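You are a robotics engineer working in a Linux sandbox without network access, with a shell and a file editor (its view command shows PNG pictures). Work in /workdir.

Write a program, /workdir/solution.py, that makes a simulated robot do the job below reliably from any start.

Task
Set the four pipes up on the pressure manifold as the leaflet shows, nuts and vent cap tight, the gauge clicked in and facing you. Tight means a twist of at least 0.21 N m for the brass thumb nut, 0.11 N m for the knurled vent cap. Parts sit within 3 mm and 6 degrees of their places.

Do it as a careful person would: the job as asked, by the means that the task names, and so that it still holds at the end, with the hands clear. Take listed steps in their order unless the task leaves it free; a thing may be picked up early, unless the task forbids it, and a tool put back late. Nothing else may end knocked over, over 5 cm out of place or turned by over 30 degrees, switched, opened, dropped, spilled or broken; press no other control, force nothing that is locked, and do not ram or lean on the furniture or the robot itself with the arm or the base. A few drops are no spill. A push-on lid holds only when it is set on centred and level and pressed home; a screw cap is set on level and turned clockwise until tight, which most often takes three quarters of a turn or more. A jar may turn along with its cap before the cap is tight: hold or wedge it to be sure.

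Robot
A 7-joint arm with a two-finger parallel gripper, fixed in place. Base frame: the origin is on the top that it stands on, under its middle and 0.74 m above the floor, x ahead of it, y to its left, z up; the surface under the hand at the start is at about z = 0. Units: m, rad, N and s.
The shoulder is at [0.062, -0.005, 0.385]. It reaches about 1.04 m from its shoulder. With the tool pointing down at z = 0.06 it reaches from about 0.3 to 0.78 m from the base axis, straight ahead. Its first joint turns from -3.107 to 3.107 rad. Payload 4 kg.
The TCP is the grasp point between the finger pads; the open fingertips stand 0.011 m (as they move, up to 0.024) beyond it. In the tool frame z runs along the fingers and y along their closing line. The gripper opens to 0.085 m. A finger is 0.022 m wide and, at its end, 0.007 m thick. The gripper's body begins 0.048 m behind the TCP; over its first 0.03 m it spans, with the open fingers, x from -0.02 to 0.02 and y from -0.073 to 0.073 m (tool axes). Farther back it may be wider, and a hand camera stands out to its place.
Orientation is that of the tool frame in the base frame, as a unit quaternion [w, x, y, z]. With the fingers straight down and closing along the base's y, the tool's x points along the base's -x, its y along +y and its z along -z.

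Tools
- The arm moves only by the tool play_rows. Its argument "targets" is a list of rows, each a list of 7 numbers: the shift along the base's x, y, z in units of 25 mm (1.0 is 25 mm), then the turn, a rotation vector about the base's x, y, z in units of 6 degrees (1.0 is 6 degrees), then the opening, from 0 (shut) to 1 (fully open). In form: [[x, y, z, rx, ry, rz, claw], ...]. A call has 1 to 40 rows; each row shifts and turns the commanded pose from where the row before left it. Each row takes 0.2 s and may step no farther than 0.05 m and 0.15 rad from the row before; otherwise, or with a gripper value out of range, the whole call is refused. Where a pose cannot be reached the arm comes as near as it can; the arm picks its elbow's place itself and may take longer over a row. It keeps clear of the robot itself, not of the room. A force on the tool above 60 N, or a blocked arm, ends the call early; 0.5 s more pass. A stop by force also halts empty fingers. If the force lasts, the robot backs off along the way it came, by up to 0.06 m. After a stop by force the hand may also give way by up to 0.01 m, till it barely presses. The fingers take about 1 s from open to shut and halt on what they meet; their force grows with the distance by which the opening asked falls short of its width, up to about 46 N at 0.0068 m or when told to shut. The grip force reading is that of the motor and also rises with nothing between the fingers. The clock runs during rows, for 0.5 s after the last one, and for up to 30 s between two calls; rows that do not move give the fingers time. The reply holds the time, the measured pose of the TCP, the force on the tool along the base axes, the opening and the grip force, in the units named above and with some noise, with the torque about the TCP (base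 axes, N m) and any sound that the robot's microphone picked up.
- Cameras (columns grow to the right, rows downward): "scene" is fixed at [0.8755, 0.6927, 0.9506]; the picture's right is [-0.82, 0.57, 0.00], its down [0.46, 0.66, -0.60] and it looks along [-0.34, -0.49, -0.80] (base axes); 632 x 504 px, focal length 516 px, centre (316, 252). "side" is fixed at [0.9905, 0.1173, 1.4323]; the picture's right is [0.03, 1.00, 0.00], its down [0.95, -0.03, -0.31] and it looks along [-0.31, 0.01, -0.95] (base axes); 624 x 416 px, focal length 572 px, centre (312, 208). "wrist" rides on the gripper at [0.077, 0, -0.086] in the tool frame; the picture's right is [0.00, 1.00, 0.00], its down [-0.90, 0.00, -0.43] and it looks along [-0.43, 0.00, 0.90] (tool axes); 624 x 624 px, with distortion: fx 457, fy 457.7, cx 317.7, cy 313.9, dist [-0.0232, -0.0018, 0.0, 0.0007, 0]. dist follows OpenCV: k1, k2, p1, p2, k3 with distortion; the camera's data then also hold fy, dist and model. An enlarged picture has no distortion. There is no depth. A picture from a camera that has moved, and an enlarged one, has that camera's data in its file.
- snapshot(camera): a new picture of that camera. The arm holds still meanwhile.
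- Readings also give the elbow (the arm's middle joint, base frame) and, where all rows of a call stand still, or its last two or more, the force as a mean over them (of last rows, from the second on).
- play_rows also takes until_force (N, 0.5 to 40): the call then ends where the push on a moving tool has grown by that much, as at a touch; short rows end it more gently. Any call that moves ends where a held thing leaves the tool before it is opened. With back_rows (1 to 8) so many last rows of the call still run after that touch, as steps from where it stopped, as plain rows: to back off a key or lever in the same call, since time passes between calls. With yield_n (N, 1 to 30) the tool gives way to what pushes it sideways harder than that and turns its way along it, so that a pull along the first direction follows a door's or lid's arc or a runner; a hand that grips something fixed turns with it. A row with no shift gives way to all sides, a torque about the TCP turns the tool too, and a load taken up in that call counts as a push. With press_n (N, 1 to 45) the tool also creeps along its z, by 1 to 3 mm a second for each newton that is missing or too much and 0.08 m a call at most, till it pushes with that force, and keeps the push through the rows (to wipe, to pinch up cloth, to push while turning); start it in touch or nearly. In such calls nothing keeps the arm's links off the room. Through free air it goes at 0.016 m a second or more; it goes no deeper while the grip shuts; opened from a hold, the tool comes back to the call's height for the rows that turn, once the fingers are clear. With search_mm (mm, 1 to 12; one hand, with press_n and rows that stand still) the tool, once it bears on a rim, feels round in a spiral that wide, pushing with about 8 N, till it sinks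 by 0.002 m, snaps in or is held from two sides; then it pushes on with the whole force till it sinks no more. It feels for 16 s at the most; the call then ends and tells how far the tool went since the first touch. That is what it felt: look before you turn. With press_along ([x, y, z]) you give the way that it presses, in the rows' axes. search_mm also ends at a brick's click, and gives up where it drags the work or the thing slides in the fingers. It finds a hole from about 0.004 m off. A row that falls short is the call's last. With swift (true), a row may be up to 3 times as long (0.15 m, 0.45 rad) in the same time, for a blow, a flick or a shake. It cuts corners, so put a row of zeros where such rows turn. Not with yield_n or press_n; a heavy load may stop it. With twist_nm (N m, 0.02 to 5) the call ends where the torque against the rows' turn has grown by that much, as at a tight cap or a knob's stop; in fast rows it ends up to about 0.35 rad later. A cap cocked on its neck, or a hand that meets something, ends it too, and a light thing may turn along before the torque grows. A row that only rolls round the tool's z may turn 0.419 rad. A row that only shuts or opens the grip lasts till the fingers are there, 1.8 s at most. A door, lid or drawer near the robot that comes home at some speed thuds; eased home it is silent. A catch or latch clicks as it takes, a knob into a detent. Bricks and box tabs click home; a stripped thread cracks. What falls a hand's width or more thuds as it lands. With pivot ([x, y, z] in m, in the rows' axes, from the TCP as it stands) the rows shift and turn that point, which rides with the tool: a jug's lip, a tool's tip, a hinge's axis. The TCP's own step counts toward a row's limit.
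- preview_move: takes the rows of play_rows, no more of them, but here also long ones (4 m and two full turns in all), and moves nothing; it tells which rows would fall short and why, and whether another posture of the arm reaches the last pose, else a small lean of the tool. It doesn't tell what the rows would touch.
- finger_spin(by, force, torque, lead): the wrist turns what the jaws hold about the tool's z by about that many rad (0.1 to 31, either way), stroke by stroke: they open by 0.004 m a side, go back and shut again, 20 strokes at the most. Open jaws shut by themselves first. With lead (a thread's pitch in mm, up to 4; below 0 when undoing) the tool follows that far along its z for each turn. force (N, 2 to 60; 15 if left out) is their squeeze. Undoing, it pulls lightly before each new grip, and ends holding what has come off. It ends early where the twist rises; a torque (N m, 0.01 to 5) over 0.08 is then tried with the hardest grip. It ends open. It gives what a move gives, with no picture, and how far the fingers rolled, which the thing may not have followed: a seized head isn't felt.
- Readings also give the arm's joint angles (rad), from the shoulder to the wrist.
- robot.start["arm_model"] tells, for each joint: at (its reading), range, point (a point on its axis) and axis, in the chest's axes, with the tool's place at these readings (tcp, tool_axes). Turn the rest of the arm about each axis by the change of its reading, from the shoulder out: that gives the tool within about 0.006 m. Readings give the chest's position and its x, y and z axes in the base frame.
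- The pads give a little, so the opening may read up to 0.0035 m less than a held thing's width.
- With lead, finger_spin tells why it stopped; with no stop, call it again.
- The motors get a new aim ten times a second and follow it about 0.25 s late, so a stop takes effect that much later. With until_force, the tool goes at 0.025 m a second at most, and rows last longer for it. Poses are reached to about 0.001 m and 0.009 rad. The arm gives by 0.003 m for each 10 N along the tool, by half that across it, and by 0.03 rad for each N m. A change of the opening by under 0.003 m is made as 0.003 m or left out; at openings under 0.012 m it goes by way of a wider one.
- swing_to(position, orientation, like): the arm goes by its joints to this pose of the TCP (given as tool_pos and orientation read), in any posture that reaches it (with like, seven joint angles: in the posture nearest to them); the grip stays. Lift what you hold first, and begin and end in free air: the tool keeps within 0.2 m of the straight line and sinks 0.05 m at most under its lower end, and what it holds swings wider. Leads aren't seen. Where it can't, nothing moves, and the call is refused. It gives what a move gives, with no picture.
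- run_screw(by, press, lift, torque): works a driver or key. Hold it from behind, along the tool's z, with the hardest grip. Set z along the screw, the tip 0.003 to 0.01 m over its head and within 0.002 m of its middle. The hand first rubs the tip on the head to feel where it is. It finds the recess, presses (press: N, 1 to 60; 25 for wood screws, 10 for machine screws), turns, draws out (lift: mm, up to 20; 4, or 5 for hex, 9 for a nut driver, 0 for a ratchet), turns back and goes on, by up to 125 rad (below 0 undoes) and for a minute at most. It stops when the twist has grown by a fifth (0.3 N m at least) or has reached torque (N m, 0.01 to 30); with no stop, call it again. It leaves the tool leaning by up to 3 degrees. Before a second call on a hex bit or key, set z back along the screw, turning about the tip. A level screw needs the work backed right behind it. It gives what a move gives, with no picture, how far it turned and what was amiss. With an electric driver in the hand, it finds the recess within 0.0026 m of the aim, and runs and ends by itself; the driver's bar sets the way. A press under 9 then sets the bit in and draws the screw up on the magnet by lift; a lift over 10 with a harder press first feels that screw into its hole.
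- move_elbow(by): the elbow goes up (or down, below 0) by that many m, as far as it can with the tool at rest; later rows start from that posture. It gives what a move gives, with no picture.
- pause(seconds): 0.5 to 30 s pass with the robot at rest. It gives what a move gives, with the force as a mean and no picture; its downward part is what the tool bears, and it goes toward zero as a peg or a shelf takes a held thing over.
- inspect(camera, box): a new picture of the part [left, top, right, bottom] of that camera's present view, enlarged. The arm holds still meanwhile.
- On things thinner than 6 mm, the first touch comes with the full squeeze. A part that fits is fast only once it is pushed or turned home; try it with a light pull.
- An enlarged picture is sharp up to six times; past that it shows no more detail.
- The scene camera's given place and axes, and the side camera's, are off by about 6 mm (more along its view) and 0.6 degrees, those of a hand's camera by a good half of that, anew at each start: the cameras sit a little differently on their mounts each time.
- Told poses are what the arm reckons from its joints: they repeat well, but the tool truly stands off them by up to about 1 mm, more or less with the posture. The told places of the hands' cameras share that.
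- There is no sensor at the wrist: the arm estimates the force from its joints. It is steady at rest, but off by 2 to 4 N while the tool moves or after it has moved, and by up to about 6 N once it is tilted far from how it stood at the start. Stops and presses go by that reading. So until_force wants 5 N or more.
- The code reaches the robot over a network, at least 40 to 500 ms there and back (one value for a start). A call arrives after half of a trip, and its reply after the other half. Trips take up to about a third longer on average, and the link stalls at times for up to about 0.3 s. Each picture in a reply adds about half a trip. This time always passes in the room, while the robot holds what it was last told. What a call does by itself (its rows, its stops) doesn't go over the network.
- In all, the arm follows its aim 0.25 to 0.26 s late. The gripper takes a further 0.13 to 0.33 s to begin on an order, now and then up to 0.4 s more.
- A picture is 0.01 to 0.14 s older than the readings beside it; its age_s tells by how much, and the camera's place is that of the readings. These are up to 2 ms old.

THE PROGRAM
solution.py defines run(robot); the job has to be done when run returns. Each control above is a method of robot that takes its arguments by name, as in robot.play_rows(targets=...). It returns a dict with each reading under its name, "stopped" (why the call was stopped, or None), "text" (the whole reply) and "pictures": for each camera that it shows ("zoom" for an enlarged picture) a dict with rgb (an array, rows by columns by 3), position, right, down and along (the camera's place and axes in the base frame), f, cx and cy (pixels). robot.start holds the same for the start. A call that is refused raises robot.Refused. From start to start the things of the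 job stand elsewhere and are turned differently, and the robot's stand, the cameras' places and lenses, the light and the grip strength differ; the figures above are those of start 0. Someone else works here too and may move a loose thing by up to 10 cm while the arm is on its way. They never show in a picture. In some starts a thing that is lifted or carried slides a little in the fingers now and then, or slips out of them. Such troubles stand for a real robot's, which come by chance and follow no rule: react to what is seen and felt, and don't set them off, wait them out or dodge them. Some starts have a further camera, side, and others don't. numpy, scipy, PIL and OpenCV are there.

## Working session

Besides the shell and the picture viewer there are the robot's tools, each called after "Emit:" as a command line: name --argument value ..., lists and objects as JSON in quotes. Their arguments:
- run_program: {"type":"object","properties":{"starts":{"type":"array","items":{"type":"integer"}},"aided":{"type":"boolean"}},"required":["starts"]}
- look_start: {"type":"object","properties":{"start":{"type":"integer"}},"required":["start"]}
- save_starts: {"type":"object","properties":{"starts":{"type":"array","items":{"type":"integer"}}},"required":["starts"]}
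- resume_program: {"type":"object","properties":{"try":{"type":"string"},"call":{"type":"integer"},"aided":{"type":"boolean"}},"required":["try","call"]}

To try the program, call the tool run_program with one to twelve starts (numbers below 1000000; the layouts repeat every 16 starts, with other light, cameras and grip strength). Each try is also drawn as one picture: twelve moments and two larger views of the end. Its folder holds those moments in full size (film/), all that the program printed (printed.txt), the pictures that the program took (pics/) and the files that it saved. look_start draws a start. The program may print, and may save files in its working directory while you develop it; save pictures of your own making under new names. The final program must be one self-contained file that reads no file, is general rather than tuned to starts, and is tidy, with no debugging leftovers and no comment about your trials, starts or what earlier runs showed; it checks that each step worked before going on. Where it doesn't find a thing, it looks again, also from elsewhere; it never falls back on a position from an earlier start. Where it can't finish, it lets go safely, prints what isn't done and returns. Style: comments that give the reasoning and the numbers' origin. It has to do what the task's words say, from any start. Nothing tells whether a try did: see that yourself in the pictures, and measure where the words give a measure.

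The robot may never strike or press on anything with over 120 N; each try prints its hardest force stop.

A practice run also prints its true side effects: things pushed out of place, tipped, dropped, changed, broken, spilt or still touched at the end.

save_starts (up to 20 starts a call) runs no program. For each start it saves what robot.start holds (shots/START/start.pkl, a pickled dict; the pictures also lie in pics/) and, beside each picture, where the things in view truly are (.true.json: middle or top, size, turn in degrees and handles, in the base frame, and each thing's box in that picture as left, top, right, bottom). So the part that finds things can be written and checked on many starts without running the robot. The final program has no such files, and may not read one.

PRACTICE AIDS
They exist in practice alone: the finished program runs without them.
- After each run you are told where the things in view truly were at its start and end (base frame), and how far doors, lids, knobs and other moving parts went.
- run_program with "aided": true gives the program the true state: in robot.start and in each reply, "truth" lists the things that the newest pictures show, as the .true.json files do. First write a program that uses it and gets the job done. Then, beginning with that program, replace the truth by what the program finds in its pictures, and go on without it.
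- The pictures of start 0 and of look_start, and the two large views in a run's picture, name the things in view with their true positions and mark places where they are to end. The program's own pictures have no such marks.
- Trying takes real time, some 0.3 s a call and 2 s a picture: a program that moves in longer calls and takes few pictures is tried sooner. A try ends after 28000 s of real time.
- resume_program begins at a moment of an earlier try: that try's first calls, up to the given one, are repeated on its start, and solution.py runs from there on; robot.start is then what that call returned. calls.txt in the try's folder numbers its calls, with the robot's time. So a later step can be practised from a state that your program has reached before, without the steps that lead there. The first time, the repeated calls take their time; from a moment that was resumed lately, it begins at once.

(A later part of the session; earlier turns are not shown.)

```bash
cd /workdir; ls; wc -l src/*.py dev/*.py
```

```text
__pycache__
build.py
cal0.py
dbg
dev
kin0.py
lib.py
meas.py
meas1.py
meas2.py
mont.py
pics
runs
shots
show.py
solution.py
src
start0
xlib.py
    11 src/00_head.py
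   173 src/10_geom.py
   186 src/20_arm.py
   131 src/25_parts.py
    76 src/30_view.py
   150 src/35_fit.py
   179 src/40_search.py
    74 src/45_room.py
   103 src/47_grips.py
    72 src/48_plans.py
   298 src/50_bench.py
   169 src/60_hands.py
    40 src/65_gasket.py
    27 src/67_thread.py
   241 src/70_job.py
    10 dev/data.py
    89 dev/log.py
    39 dev/percep.py
    38 dev/plans.py
    11 dev/replay.py
     8 dev/see.py
    17 dev/survey0.py
    23 dev/survey1.py
     5 dev/t_all.py
    26 dev/t_capgauge.py
    18 dev/t_gasket.py
    33 dev/t_torque.py
    49 dev/viz.py
  2296 total
```

```bash
cd /workdir; cat src/70_job.py
```

```text
# ---------------------------------------------------------------------------
# The job
# ---------------------------------------------------------------------------

# For each kind, in mm: the height of its place over the table; how far over that it
# is let go, to be pressed or screwed down; and how far over that it begins to enter.
Seat = collections.namedtuple("Seat", "height rest entry")
SEATS = {"gasket": Seat(20, 23, 0), "stopper": Seat(102, 0, 12), "yoke": Seat(128, 0, 26), "nut": Seat(138, 8.5, 7.5),
         "cap": Seat(30, 3, 8), "gauge": Seat(24, 0, 14), **{pipe: Seat(24, 0, 16) for pipe in PIPES}}


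def steps(order):
    """The leaflet's steps: a name, the kind of part, and its place on the manifold."""
    listed = [(f"{kind} on port {k + 1}", kind, PORTS[k]) for row in (["gasket"] * 4, order, ["stopper"] * 4)
              for k, kind in enumerate(row)]
    listed += [("yoke", "yoke", spot(0, 24)), ("left nut", "nut", STUDS[0]), ("right nut", "nut", STUDS[1]),
               ("vent cap", "cap", VENT), ("gauge", "gauge", SOCKET)]
    return [(name, kind, at @ spot(0, 0, SEATS[kind].height)) for name, kind, at in listed]


class Job(Hands):
    def goal(self, place):
        return self.one("manifold").at @ place

    def offset(self, part, place):
        """How a part stands to its place: off to the side, over it, and turned."""
        twins = self.goal(place) @ symmetries(part.kind)
        way = part.centre() - apply(twins[0], part.middle)
        turned = min(angle_between(part.at[:3, 2], twin[:3, 2]) for twin in twins)
        if part.kind in OBLONG:
            turned = min(np.linalg.norm(turn_of(part.at[:3, :3] @ twin[:3, :3].T)) for twin in twins)
        return np.hypot(*way[:2]), way[2], turned

    def sits(self, part, place):
        """Within the task's 3 mm and 6 degrees, less what the pictures may be off by."""
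        aside, over, turned = self.offset(part, place)
        return np.hypot(aside, over) < 2.5 * MM and turned < np.radians(4.5)

    def is_on(self, part, place):
        """Whether the part needs no new grip, but at most a press or turns."""
        aside, over, turned = self.offset(part, place)
        return (aside < 3 * MM and -5 * MM < over < (SEATS[part.kind].rest + 2.5) * MM
                and turned < (0.6 if part.kind == "gasket" else 0.078))

    # -- Putting in -----------------------------------------------------------

    def way_to(self, place, like=None):
        """The Way in which to let go of the held part at its place; if it can be, with the hand turned as in `like`."""
        kind, goal = self.held.kind, self.goal(place)
        terrain = Terrain(self.things, goal[:3, 3])
        # The fingertip in a gasket's bore has to stay over the port, however deep it dips.
        for more in range(-2, 5) if kind == "gasket" else (0,):
            access = Access(kind, inverse(self.held.at)[None], raised(goal, (SEATS[kind].rest + more) * MM), terrain, like=like)
            if np.isfinite(access.costs[0]):
                return access.way(0)
        self.set_aside()
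        raise Trouble(f"the {kind} needs a new grip")

    def align(self, place):
        """Brings the held part just over its place. Returns the Way in which to let go of it."""
        arm, manifold, entry = self.arm, self.one("manifold"), SEATS[self.held.kind].entry * MM
        way = self.way_to(place)
        for _ in range(4):
            self.hover(way.at, entry + 0.013)
            if self.track(manifold, [self.snap()]) < 0.3:
                self.find_again(manifold)
            way = self.way_to(place, way)
            if np.linalg.norm(raised(way.tool, entry + 0.013) - arm.aim) < 0.1:
                arm.line(raised(way.tool, entry + 4 * MM))
                arm.settle(raised(way.tool, entry + 4 * MM), 0.4 * MM)
                return way
        raise Trouble(f"the {self.held.kind} won't line up with its place")

    def put_in(self, place):
        """Lowers the held part into its place as far as it goes, and lets go."""
        way = self.align(place)
        if self.held.kind == "gasket":
            # A fingertip fills part of its bore, so it is let fall from just over the port.
            self.check(self.arm.line(way.tool))
        else:
            self.lower(way.tool, 3 * MM)
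        self.let_go(way.opening)

    def sight(self, part, place):
        """A part under the hand, as a picture shows it on the axis of its place. None if it isn't there."""
        twin = min(self.goal(place) @ symmetries(part.kind), key=lambda at: np.abs(at - part.at).sum())
        view, others = self.snap(part.placed(twin)), self.without(part)
        loose = np.array([MM, MM, 2 * MM, 0.03, 0.03, 0.05])
        heights = np.arange(0, SEATS[part.kind].rest + 2, 3) * MM if part.kind in THREADS else [0]
        seen = max((fit(part.placed(raised(twin, z)), [view], others, loose, (3,) + FINE) for z in heights), key=lambda seen: seen.support)
        return seen if seen.support > 0.55 and likeness(seen, [view], others) > 0.4 else None

    def confirm(self, part, place):
        seen = self.sight(part, place)
        if not seen or not self.sits(seen, place):
            raise Trouble(f"the {part.kind} doesn't seem to sit in its place")
        part.move(seen.at)

    def come_over(self, part, place, tools, opening):
        """Goes over the first of some tool poses for a part in its place.
        Returns them, corrected by where the manifold shows from there."""
        manifold = self.one("manifold")
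        before = manifold.at
        self.travel(raised(tools[0], 0.04), opening)
        self.arm.settle(raised(tools[0], 0.04), MM)
        self.track(manifold, [self.snap()])
        part.move(self.goal(place))
        return manifold.at @ inverse(before) @ tools

    # -- Gaskets ----------------------------------------------------------------

    def flick(self, gasket):
        """Pushes a gasket off its peg."""
        arm = self.arm
        for attempt in range(4):
            ways = flicks(gasket, self.without(gasket))
            if not ways:
                raise Trouble("there is no room at the gasket's peg")
            tools, landing = ways[min(attempt, len(ways) - 1)]
            centre = gasket.centre()
            self.travel(raised(tools[0], 0.035), FLICK_OPENING)
            arm.settle(raised(tools[0], 0.035), MM)
            self.look_again(gasket)
            start, pressed, lifted, end = shifted(tools, gasket.centre() - centre)
            self.check(arm.line(start, 0.004, until_force=BUMP))
            arm.settle(start, 0.4 * MM)
            gasket.move(landing)
            self.check(arm.follow(blend(start, pressed, MM) + blend(pressed, lifted, MM) + blend(lifted, end, 0.003)))
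            arm.line(raised(end, 0.03))
            self.examine(gasket)
            if not on_peg(gasket):
                return
        raise Trouble("the gasket stays on its peg")

    def press_gasket(self, gasket, place):
        """A gasket that falls onto its port hangs there aslant. Both fingertips, astride the port,
        take it down. It jams if it is aslant the wrong way for them; then they try crosswise."""
        arm, opening = self.arm, 0.029
        gasket.move(self.goal(place))
        yaws = np.radians(np.arange(0, 360, 10))
        costs = 0.5 * np.sin(yaws - heading(arm.tool[:3, 0])) ** 2
        for _ in range(3):
            terrain = Terrain(self.without(gasket), gasket.centre())
            tools = np.array([pose(gasket.centre() + UP * (2 * MM + tip(opening)), turn(UP * yaw) @ DOWN) for yaw in yaws])
            # The port itself leaves just 2 mm, so the rest of the room is judged with wider fingers.
            best = np.argmin(costs + terrain.strain(tools) + terrain.cramp(tools, 0.045))
            tool = self.come_over(gasket, place, tools[[best]], opening)[0]
            arm.line(raised(tool, 0.021))
            arm.settle(raised(tool, 0.021))
            arm.line(raised(tool, -MM), 0.002, until_force=BUMP)
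            down = arm.tool[2, 3] < tool[2, 3] + 3 * MM
            arm.line(raised(tool, 0.05), 0.008)
            if down:
                return
            costs = costs + 2 * np.cos(yaws - yaws[best]) ** 2

    # -- Threads ----------------------------------------------------------------

    def screw(self, part, place, leave=None):
        """Turns a nut or the cap down till it stands `leave` over its place, or else till it is tight."""
        arm, opening = self.arm, width_of(part.kind) + 9 * MM
        pitch, torque = THREADS[part.kind]
        tools = stroke(part.placed(self.goal(place)), self.without(part), opening)
        for _ in range(4):
            tools = self.come_over(part, place, tools, opening)
            seen = self.sight(part, place)
            if not seen:
                raise Trouble(f"the {part.kind} isn't on its thread")
            part.move(seen.at)
            way = self.offset(part, place)[1] - (leave or MM)
            self.note("height", way)
            if leave and way < 0.6 * MM:
                return
            arm.line(raised(tools[0], 0.022))
            self.check(arm.line(tools[0], 0.004, until_force=BUMP))
            rows = int(way / pitch * 2 * np.pi / STROKE_STEP)
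            while rows > 1 and self.wring(part, tools[:rows + 1:2], opening, torque) is None:
                rows -= len(tools) - 1
            # It is tight when it twice stops the hand at once.
            stalls = []
            while not leave and len(stalls) < 300 / len(tools) + 2 and sum(stalls[-2:]) < 2:
                turned = self.wring(part, tools[:41], opening, torque)
                stalls.append(turned is not None and turned < 0.3)
            arm.line(raised(arm.aim, 0.04), 0.008)
            if sum(stalls[-2:]) == 2:
                return
        raise Trouble(f"the {part.kind} turns without going down")

    def wring(self, part, tools, opening, torque):
        """One stroke: back to the first tool pose, grip, turn and let go.
        Returns the angle after which the twist stopped it, or None if it didn't."""
        arm = self.arm
        swing = (heading(tools[0][:3, 1]) - heading(arm.aim[:3, 1]) + 0.5) % (2 * np.pi) - 0.5
        axis = pose(part.at[:3, 3])
        back = [axis @ flat_pose(0, 0, 0, yaw) @ inverse(axis) @ tools[0] for yaw in np.linspace(-swing, 0, int(abs(swing) / 0.135) + 2)]
        self.check(arm.follow(back + back[-1:]))
        arm.settle(tools[0], 0.8 * MM)
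        arm.grip(0)
        if not self.grips(part):
            arm.grip(opening)
            raise Trouble(f"the {part.kind} isn't between the fingers")
        start = arm.tool
        sinks = np.linspace(0, THREADS[part.kind][0] * len(tools) * STROKE_STEP / np.pi, len(tools))
        stopped = arm.follow([raised(tool, -sink) for tool, sink in zip(tools, sinks)][1:], twist_nm=torque)
        turned = (heading(start[:3, 1]) - heading(arm.tool[:3, 1]) + 0.5) % (2 * np.pi) - 0.5
        self.stroked(turned, stopped)
        arm.grip(opening)
        return turned if stopped else None

    # -- One step, and all of them ------------------------------------------------

    def loose(self, kind):
        """The parts of a kind that are still to be put in, those with most room round them first."""
        parts = [part for part in self.all(kind) if not part.seated]
        tall = np.vstack([thing.corners() for thing in self.things if thing.kind in PARTS or thing.kind == "leaflet"])
        return sorted(parts, key=lambda part: (np.hypot(*(tall - part.centre())[:, :2].T) < 0.06).sum())

    def assemble(self, kind, place):
        """Does one step. Whatever goes wrong, it goes on from a fresh look."""
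        part = self.loose(kind)[0]
        for attempt in range(6):
            try:
                if not self.held:
                    self.examine(part)
                    if not self.is_on(part, place):
                        if kind == "gasket" and on_peg(part):
                            self.flick(part)
                        self.fetch(part, raised(self.goal(place), SEATS[kind].rest * MM))
                if self.held:
                    self.put_in(place)
                if kind == "gasket":
                    self.press_gasket(part, place)
                if kind in THREADS:
                    self.tighten(part, place)
                self.confirm(part, place)
                part.seated = True
                return
            except Trouble as trouble:
                print(f"Trying again: {trouble}.")
                self.recover()
        raise Trouble(f"the {kind} can't be put in")
```

```bash
cd /workdir; cat src/00_head.py src/10_geom.py src/20_arm.py src/25_parts.py
```

```text
import collections
import copy
import functools
import itertools

import cv2
import numpy as np
from scipy import ndimage
from scipy.linalg import block_diag
from scipy.spatial import cKDTree
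from scipy.spatial.transform import Rotation
# ---------------------------------------------------------------------------
# Poses (4 x 4 matrices, metres) and solids
# ---------------------------------------------------------------------------

MM = 0.001
UP = np.array([0.0, 0.0, 1.0])


def ramp(x, zero, one):
    return np.clip((x - zero) / (one - zero), 0, 1)


def unit(v):
    v = np.asarray(v, float)
    return v / (np.linalg.norm(v, axis=-1, keepdims=True) + 1e-12)


def turn(vector):
    return Rotation.from_rotvec(vector).as_matrix()


def turn_of(matrix):
    return Rotation.from_matrix(matrix).as_rotvec()


def pose(at=(0, 0, 0), rot=None):
    T = np.eye(4)
    T[:3, 3] = at
    if rot is not None:
        T[:3, :3] = rot
    return T


def flat_pose(x, y, z, yaw=0.0):
    return pose((x, y, z), turn(UP * yaw))


def inverse(T):
    return pose(-T[:3, :3].T @ T[:3, 3], T[:3, :3].T)


def apply(T, points):
    return np.asarray(points) @ T[:3, :3].T + T[:3, 3]


def shifted(T, by):
    """A pose, or a stack of poses, moved along the base's axes."""
    moved = np.array(T)
    moved[..., :3, 3] += by
    return moved


def raised(T, by):
    return shifted(T, UP * by)


def heading(v):
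    return np.arctan2(v[1], v[0])


def wrap(angle):
    return (angle + np.pi) % (2 * np.pi) - np.pi


def angle_between(a, b):
    return np.arccos(np.clip(unit(a) @ unit(b), -1, 1))


def tilt_of(T):
    return angle_between(T[:3, 2], UP)


def turn_onto(a, b):
    """The shortest turn that takes direction a to direction b."""
    axis = np.cross(a, b)
    if np.linalg.norm(axis) < 1e-9:
        axis = np.cross(a, (0.6, 0.8, 0.1))
    return turn(unit(axis) * angle_between(a, b))


class Lathe:
    """A turned solid. Its outline is a list of (radius, height) in mm that
    starts at the bottom and runs outward, up and back in."""

    def __init__(self, outline, colour=None, at=None):
        self.outline = np.array(outline, float) * MM
        self.colour = colour
        self.at = np.eye(4) if at is None else at
        self.back = inverse(self.at)
        self.reach = np.linalg.norm(self.outline, axis=1).max()
        sides = unit(np.diff(self.outline, axis=0))
        sharp = (sides * np.roll(sides, 1, axis=0)).sum(axis=1) < 0.8
        rims = self.outline[:-1][sharp] if len(sides) > 1 else self.outline[1:]
        r, z, a = np.array([(r, z, a) for r, z in rims if r > 0
                            for a in np.linspace(0, 2 * np.pi, int(12 + 1400 * r), endpoint=False)]).T
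        self.rim_points = np.c_[r * np.cos(a), r * np.sin(a), z]
        self.rim_ways = np.c_[-np.sin(a), np.cos(a), 0 * a]
        walls = []
        for p, q in zip(self.outline, self.outline[1:]):
            if q[1] - p[1] > 2 * MM:
                n = int(np.clip((q[1] - p[1]) / (3 * MM), 1, 16))
                walls += [(*(p + (q - p) * (i + 0.5) / n), (q[0] - p[0]) / (q[1] - p[1])) for i in range(n)]
        self.walls = np.array(walls).reshape(-1, 3)

    def corners(self):
        return apply(self.at, self.rim_points)

    def edges(self, eye):
        """Points that may lie on an edge as seen from eye, and their tangents."""
        eye = apply(self.back, eye)
        r, z, slope = np.repeat(self.walls, 2, axis=0).T
        # A wall's limb is where its normal stands square to the line of sight.
        cosine = (r + slope * (eye[2] - z)) / (np.hypot(eye[0], eye[1]) + 1e-9)
        a = heading(eye) + np.arccos(np.clip(cosine, -1, 1)) * np.resize([1, -1], len(r))
        points = np.r_[self.rim_points, np.c_[r * np.cos(a), r * np.sin(a), z]]
        ways = np.r_[self.rim_ways, np.c_[slope * np.cos(a), slope * np.sin(a), 1 + 0 * a]]
        return apply(self.at, points), ways @ self.at[:3, :3].T

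    def hit(self, eye, rays):
        """How far each unit ray runs from eye before it meets the solid."""
        eye, rays = apply(self.back, eye), rays @ self.at[:3, :3]
        depth = np.full(len(rays), np.inf)
        near = eye @ eye - (rays @ eye) ** 2 < self.reach ** 2
        if not near.any():
            return depth
        dx, dy, dz = rays[near].T[:, :, None]
        (r0, z0), (r1, z1) = self.outline[:-1].T, self.outline[1:].T
        level = np.abs(z1 - z0) < 1e-9
        with np.errstate(all="ignore"):
            t = (z0[level] - eye[2]) / dz
            r = np.hypot(eye[0] + t * dx, eye[1] + t * dy)
            found = [np.where((t > 0) & ((r - r0[level]) * (r - r1[level]) <= 0), t, np.inf)]
            r0, z0, r1, z1 = r0[~level], z0[~level], r1[~level], z1[~level]
            slope = (r1 - r0) / (z1 - z0)
            at_eye = r0 + slope * (eye[2] - z0)
            a = dx ** 2 + dy ** 2 - (slope * dz) ** 2
            b = eye[0] * dx + eye[1] * dy - at_eye * slope * dz
            root = np.sqrt(b ** 2 - a * (eye[0] ** 2 + eye[1] ** 2 - at_eye ** 2))
            for t in ((-b - root) / a, (-b + root) / a):
                z = eye[2] + t * dz
                found.append(np.where((t > 0) & ((z - z0) * (z - z1) <= 0), t, np.inf))
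        depth[near] = np.hstack(found).min(axis=1)
        return depth


class Block:
    """A box between two corners, given in mm."""

    def __init__(self, low, high, colour=None, at=None):
        self.low, self.high = np.minimum(low, high) * MM, np.maximum(low, high) * MM
        self.colour = colour
        self.at = np.eye(4) if at is None else at
        self.back = inverse(self.at)

    def corners(self):
        return apply(self.at, np.stack(np.meshgrid(*zip(self.low, self.high)), -1).reshape(-1, 3))

    def edges(self, eye):
        """Points along the twelve edges, and the edges' directions."""
        points, ways = [], []
        for k in range(3):
            n = int(np.ceil((self.high[k] - self.low[k]) / (6 * MM)))
            spans = list(zip(self.low, self.high))
            spans[k] = self.low[k] + (self.high[k] - self.low[k]) * (np.arange(n) + 0.5) / n
            points.append(np.stack(np.meshgrid(*spans), -1).reshape(-1, 3))
            ways.append(np.tile(np.eye(3)[k], (4 * n, 1)))
        return apply(self.at, np.vstack(points)), np.vstack(ways) @ self.at[:3, :3].T

    def hit(self, eye, rays):
        eye, rays = apply(self.back, eye), rays @ self.at[:3, :3] + 1e-12
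        a, b = (self.low - eye) / rays, (self.high - eye) / rays
        enter, leave = np.minimum(a, b).max(axis=1), np.maximum(a, b).min(axis=1)
        return np.where((enter < leave) & (enter > 0), enter, np.inf)
# ---------------------------------------------------------------------------
# The arm and the hand
# ---------------------------------------------------------------------------

# Link lengths from robot.start["arm_model"]; WRIST runs from joint 6 to the TCP.
SHOULDER = np.array([0.06, 0.0, 0.385])
UPPER_ARM, FOREARM, WRIST = 0.4208, 0.3143, 0.3095
FULL_OPEN = 0.085
# The wrist camera in the tool frame: its columns are right, down and along.
LENS = pose((0.077, 0, -0.086), np.array([[0, 1, 0], [-0.9025, 0, -0.4308], [-0.4308, 0, 0.9025]]).T)
DOWN = np.diag([1.0, -1.0, -1.0])


def tip(width):
    """How far the fingertips stand beyond the TCP. They swing on a 57 mm link,
    from 11 mm when open to 24 mm when shut."""
    return -0.0327 + np.sqrt(0.05715 ** 2 - (width / 2 - 0.0049) ** 2)


def hand_solids(width):
    """Fingers and palm in the tool frame, as the cameras show them."""
    w, t = width / MM / 2, tip(width) / MM
    solids = [Block((-20, -38, -49), (20, 38, -102))]
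    for s in (-1, 1):
        solids += [Block((-11, s * w, t), (11, s * (w + 7), t - 38)),
                   Block((-9, s * (w + 7), t - 7), (9, s * (w + 13), t - 45)),
                   Block((-14, s * w, t - 45), (14, s * (w + 32), -75)),
                   Block((-20, s * 30, -66), (20, s * (66 + w / 5), -95))]
    return solids


def skin(block, step):
    """Points on the faces of a block, about step apart."""
    spans = [np.linspace(lo, hi, int(np.ceil((hi - lo) / step)) + 1) for lo, hi in zip(block.low, block.high)]
    points = np.stack(np.meshgrid(*spans), -1).reshape(-1, 3)
    return points[(np.isclose(points, block.low) | np.isclose(points, block.high)).any(axis=1)]


def sleeve(radius, start, end, step):
    a, z = np.meshgrid(np.arange(0, 2 * np.pi, step / radius), np.arange(start, end, -step))
    return np.c_[radius * np.cos(a.ravel()), radius * np.sin(a.ravel()), z.ravel()]


# What rides behind the palm: the gripper's round body, its plug, the camera
# with its strut, the vision module and the wrist itself.
HAND_BACK = np.vstack([sleeve(0.038, -0.102, -0.14, 0.012), sleeve(0.048, -0.14, -0.35, 0.025),
                       skin(Block((-55, -20, -84), (-32, 20, -121)), 0.011),
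                       skin(Block((62, -14, -83), (98, 14, -117)), 0.01),
                       skin(Block((30, -6, -96), (62, 6, -117)), 0.012),
                       skin(Block((40, -46, -138), (76, 46, -168)), 0.02)])


@functools.lru_cache(None)
def hand_points(width):
    solids = hand_solids(width)
    return np.vstack([HAND_BACK] + [skin(b, 0.0045 if b.high[2] > -0.01 else 0.008) for b in solids])


def posture(tools):
    """The arm at each of the tool poses, with its elbow up: the places of wrist
    and elbow, and a cost that grows as the joints near their stops."""
    rot = tools[:, :3, :3]
    wrist = tools[:, :3, 3] - WRIST * rot[:, :, 2]
    way = wrist - SHOULDER
    span, flat = np.linalg.norm(way, axis=1), np.hypot(way[:, 0], way[:, 1])
    out = np.c_[way[:, :2] / flat[:, None], 0 * flat]
    cosine = (FOREARM ** 2 + span ** 2 - UPPER_ARM ** 2) / (2 * FOREARM * span)
    slope = (np.arctan2(way[:, 2], flat) - np.arccos(np.clip(cosine, -1, 1)))[:, None]
    along = np.cos(slope) * out + np.sin(slope) * UP
    over = np.cos(slope) * UP - np.sin(slope) * out
    elbow = wrist - FOREARM * along
    rel = np.stack([over, np.cross(along, over), along], 1) @ rot
    bend = np.arccos(np.clip(rel[:, 2, 2], -1, 1))
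    roll = np.arctan2(rel[:, 1, 0] - rel[:, 0, 1], rel[:, 0, 0] + rel[:, 1, 1])
    # Joint 4 allows spans of 0.243 to 0.735 m, joint 6 2.04 rad and joint 7 3.05 rad.
    # An upper arm that stands upright may tip over backward, where joint 1 runs out.
    forward = ((elbow - SHOULDER) * out).sum(axis=1)
    limits = np.array([ramp(span, 0.3, 0.27), ramp(span, 0.69, 0.725), ramp(forward, 0.1, 0.06),
                       ramp(bend, 1.6, 1.85), ramp(np.abs(roll), 2.3, 2.7)])
    return wrist, elbow, np.where(limits.max(axis=0) < 1, 0.3 * limits.sum(axis=0) + 0.03 * roll ** 2, np.inf)


def to_polar(T):
    """A tool pose as radius, azimuth, height, lean (two numbers) and roll, the
    last three taken from the arm's own plane. Blending these never winds the
    wrist past its stop. Roll 0 has the camera on the far side."""
    way = T[:3, 3] - SHOULDER
    rot = turn(-UP * heading(way)) @ T[:3, :3]
    lean = turn_onto(-UP, rot[:, 2])
    return np.r_[np.hypot(way[0], way[1]), heading(way), T[2, 3], turn_of(lean)[:2], heading(lean.T @ rot[:, 0])]


def from_polar(polar):
    radius, azimuth, z, lean_x, lean_y, roll = polar
    swing = turn(UP * azimuth)
    return pose(SHOULDER * (1, 1, 0) + swing @ (radius, 0, z),
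                swing @ turn((lean_x, lean_y, 0)) @ turn(UP * roll) @ DOWN)


def blend(a, b, step, turn_step=0.12):
    """The poses of a straight move from a to b, one for each row."""
    shift, spin = b[:3, 3] - a[:3, 3], turn_of(b[:3, :3] @ a[:3, :3].T)
    n = int(max(1, np.ceil(np.linalg.norm(shift) / step), np.ceil(np.linalg.norm(spin) / turn_step)))
    return [pose(a[:3, 3] + shift * k / n, turn(spin * k / n) @ a[:3, :3]) for k in range(1, n + 1)]


class Arm:
    """Rows count from the commanded pose, so that pose is kept here as `aim`,
    beside the measured one, `tool`."""

    def __init__(self, robot):
        self.robot = robot
        self.read(robot.start)
        self.aim = self.tool
        self.opening = self.width

    def read(self, reply):
        w, x, y, z = reply["orientation"]
        self.tool = pose(reply["tool_pos"], Rotation.from_quat([x, y, z, w]).as_matrix())
        self.width = reply["grip_width"]
        self.force = np.array(reply["force"])
        self.torque = np.array(reply["wrist_torque"])
        self.joints = reply["joint angles"]

    def call(self, name, **arguments):
        reply = getattr(self.robot, name)(**arguments)
        if "tool_pos" in reply:
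            self.read(reply)
        return reply

    def rows(self, poses, openings=None):
        rows = []
        for a, b, opening in zip([self.aim] + poses, poses, openings or [self.opening] * len(poses)):
            spin = turn_of(b[:3, :3] @ a[:3, :3].T) / np.radians(6)
            rows.append([float(v) for v in (*(b - a)[:3, 3] / 0.025, *spin, min(opening / FULL_OPEN, 1))])
        return rows

    def follow(self, poses, openings=None, **options):
        """Plays one row for each pose. Returns why it stopped early, or None."""
        for k in range(0, len(poses), 40):
            some = openings and openings[k:k + 40]
            self.reply = self.call("play_rows", targets=self.rows(poses[k:k + 40], some), **options)
            self.aim, self.opening = poses[k:k + 40][-1], some[-1] if some else self.opening
            if self.reply["stopped"]:
                self.aim = self.tool
                return self.reply["stopped"]
        return None

    def reaches(self, poses):
        """Asks the robot whether it can follow the poses."""
        some = poses[::-1][::len(poses) // 30 + 1][::-1]
        try:
            return "fall short" not in self.call("preview_move", targets=self.rows(some))["text"]
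        except self.robot.Refused:
            return False

    def polar(self):
        """The aim in polar form, with a roll of near half a turn on the side where joint 7 stands."""
        polar = to_polar(self.aim)
        if abs(polar[5]) > 2 and polar[5] * self.joints[6] < 0:
            polar[5] += 2 * np.pi * np.sign(self.joints[6])
        return polar

    def line(self, to, step=0.03, **options):
        return self.follow(blend(self.aim, to, step), **options)

    def settle(self, to, within=0.5 * MM):
        """Joint friction leaves the tool up to 2 mm off its aim. Taking out the
        whole error at once only overshoots, so 70 % goes in each round."""
        for _ in range(4):
            error, spin = (to - self.tool)[:3, 3], turn_of(to[:3, :3] @ self.tool[:3, :3].T)
            if np.abs(error).max() < within and np.linalg.norm(spin) < 12 * within:
                break
            aim = pose(self.aim[:3, 3] + 0.7 * error, turn(0.7 * spin) @ self.aim[:3, :3])
            self.line(aim, max(np.linalg.norm(error) / 3, 0.2 * MM))
        self.aim = to

    def square_up(self):
        """Swinging about, the elbow drifts sideways. Kept up, it clears the
        table, and the arm's errors are much the same each time."""
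        if abs(self.joints[2]) > 0.3:
            self.call("move_elbow", by=0.3)
        self.aim = self.tool

    def grip(self, opening):
        self.follow([self.aim], [opening])
# ---------------------------------------------------------------------------
# The things of the job. All sizes are in mm, measured in close pictures.
# ---------------------------------------------------------------------------

def spot(x, y=0.0, z=0.0):
    return pose(np.array([x, y, z]) * MM)


def rod(radius, low, high, colour=None, at=None):
    return Lathe([(0, low), (radius, low), (radius, high), (0, high)], colour, at)


def mouth(radius, z, at=None):
    """The dark opening of a bore."""
    return Lathe([(0, z), (radius, z)], "hole", at)


# The manifold's x runs from port 1 to port 4. Its front, with the numbers,
# the gauge socket and the vent, is at -y.
PORTS = [spot(x, 24) for x in (-75, -25, 25, 75)]
STUDS = [spot(x, 24) for x in (-118, 118)]
SOCKET, VENT = spot(-105, -34), spot(104.5, -34)
PIPES = {"blue pipe": "blue", "green pipe": "green", "black pipe": "black", "yellow pipe": "gold"}

# The leaflet is an A3 sheet that slopes at 59 degrees, faces -y and has its
# foot on the x axis. It is known by coloured patches of its drawings.
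SHEET = pose(rot=turn((np.radians(59), 0, 0)))
DRAWN_PIPES = [SHEET @ spot(u, v) for u, v in ((-5, 80), (12.6, 77), (30, 74), (48, 71))]
PEGS = [spot(x, 75) for x in (-105, -35, 35, 105)]
HOLDER = spot(-100, 32)
# The length of the gauge's stem below its hexagon.
STEM = 14 * MM

SOLIDS = {
    "leaflet": [Block((-212, 0, -6), (212, 312, -0.2), None, SHEET), Block((-212, 0, 0), (212, 215, 4)),
                Block((100, 71, 0), (181, 85, 0.2), "blue", SHEET),
                Block((-42, -5, 0), (42, 5, 0.2), "blue", SHEET @ flat_pose(0.023, 0.096, 0, -0.19))]
    + [rod(r, 0, 0.2, colour, SHEET @ spot(u, v)) for r, colour, u, v in (
        (6.5, "gold", 92, 78), (6.5, "gold", 188, 78), (5.5, "red", 183, 55), (5.5, "red", 51, 50))],
    "gasket tray": [Block((-145, -115, 0), (145, 115, 8), "grey")]
    + [Lathe([(0, 8), (15, 8), (15, 20), (12, 20), (12, 24), (0, 24)], None, at) for at in PEGS]
    + [rod(11.5, 8, 22, None, spot(x, -75)) for x in (-105, -35, 35, 105)],
    "yoke tray": [Block((-145, -105, 0), (145, 105, 8), "grey"), Block((-135, -85, 8), (135, -45, 19.5)),
                  rod(10.3, 8, 26, None, HOLDER), mouth(5.7, 26.1, HOLDER)]
    + [rod(4, 8, 22, None, spot(x, 32)) for x in (-27, 39, 105)],
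    "manifold": [Block((-135, -55, 0), (135, 55, 20), "steel")]
    + [Lathe([(0, 20), (12.5, 20), (12.5, 35), (10.5, 40), (0, 40)], "gold", at) for at in PORTS]
    + [mouth(3, 40.1, at) for at in PORTS] + [rod(4, 20, 154, "steel", at) for at in STUDS]
    + [rod(10.5, 20, 38, "gold", SOCKET), Lathe([(0, 20), (9, 20), (9, 30), (4, 30), (4, 41), (0, 41)], "gold", VENT)],
    "gasket": [Lathe([(13, 0), (18.5, 0), (18.5, 3), (13, 3), (13, 0)], "red")],
    "stopper": [Lathe([(0, 0), (11, 0), (12.7, 3), (12.7, 12), (18, 12), (18, 25), (17.1, 26), (4, 26), (4, 36), (2, 39),
                       (0, 39)], "gold")],
    "yoke": [Block((-131, -17, 0), (131, 17, 10), "blue")] + [mouth(6, 10.1, spot(x)) for x in (-118, -75, -25, 25, 75, 118)],
    "nut": [Lathe([(0, 0), (9, 0), (9, 5), (14, 5), (14.8, 6), (14.8, 15), (14, 16), (0, 16)], "gold"),
            mouth(4.25, 16.1), mouth(4.25, -0.1)],
    "cap": [Lathe([(0, 0), (13, 0), (13.8, 1), (13.6, 17), (11, 20), (0, 20)], "red"), mouth(4.5, -0.1)],
    # The gauge stands on the tip of its stem, with its dial towards -y.
    "gauge": [Lathe([(0, -10), (22, -10), (24, -8), (24, 10), (0, 10)], "black", pose((0, 0, 0.048), turn((np.pi / 2, 0, 0)))),
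              Lathe([(0, 10.1), (22, 10.1)], "dial", pose((0, 0, 0.048), turn((np.pi / 2, 0, 0)))),
              Lathe([(0, 0), (4, 0), (5, 1.2), (5, 14), (7.2, 14), (7.2, 24), (0, 24)], "gold")],
}
SOLIDS.update({pipe: [rod(16, 0, 90, colour), mouth(13.3, 90.1), mouth(13.3, -0.1)] for pipe, colour in PIPES.items()})


class Thing:
    """A body of known shape at a pose."""

    def __init__(self, kind, at, solids=None):
        self.kind, self.at = kind, at
        self.solids = solids or SOLIDS[kind]
        self.hull = np.vstack([solid.corners() for solid in self.solids])
        self.middle = (self.hull.min(axis=0) + self.hull.max(axis=0)) / 2
        self.radius = np.linalg.norm(self.hull - self.middle, axis=1).max()
        # Bores, bare steel and the dial have edges, but no colour to be found by.
        self.colours = sorted(set(colours_of(self.solids)) - {"", "hole", "steel", "dial"})
        self.grids = {}
        self.seated = False

    def move(self, at):
        self.at, self.grids = at, {}

    def placed(self, at):
        twin = copy.copy(self)
        twin.move(at)
        return twin

    def centre(self):
        return apply(self.at, self.middle)

    def corners(self):
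        return apply(self.at, self.hull)

    def depths(self, eye, rays):
        """Depth along each ray (columns) to each solid (rows)."""
        eye, rays = apply(inverse(self.at), eye), rays @ self.at[:3, :3]
        return np.array([solid.hit(eye, rays) for solid in self.solids])

    def columns(self, step):
        """The grid cells that the thing covers: x and y, and the heights of its
        top and its underside there."""
        if step in self.grids:
            return self.grids[step]
        corners = self.corners()
        low, high = np.floor(corners.min(axis=0) / step), np.ceil(corners.max(axis=0) / step)
        xy = step * np.mgrid[low[0]:high[0] + 1, low[1]:high[1] + 1].reshape(2, -1).T
        ends = []
        for z in (-50.0, 50.0):
            eye = np.r_[self.centre()[:2], z]
            depths = self.depths(eye, unit(np.c_[xy, 0 * xy[:, 0]] - eye))
            ends.append(z - np.sign(z) * depths.min(axis=0))
        met = np.isfinite(ends).all(axis=0)
        self.grids[step] = xy[met], ends[1][met], ends[0][met]
        return self.grids[step]


def colours_of(solids):
    return np.array([solid.colour or "" for solid in solids])


def first_met(things, eye, rays):
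    """Depth and colour of what each ray meets first among the things."""
    depth, colour = np.full(len(rays), np.inf), np.full(len(rays), "", "U8")
    for thing in things:
        way = thing.centre() - eye
        near = np.flatnonzero(way @ way - (rays @ way) ** 2 < thing.radius ** 2)
        if len(near):
            depths = thing.depths(eye, rays[near])
            nearer = depths.min(axis=0) < depth[near]
            depth[near[nearer]] = depths.min(axis=0)[nearer]
            colour[near[nearer]] = colours_of(thing.solids)[depths.argmin(axis=0)][nearer]
    return depth, colour
```

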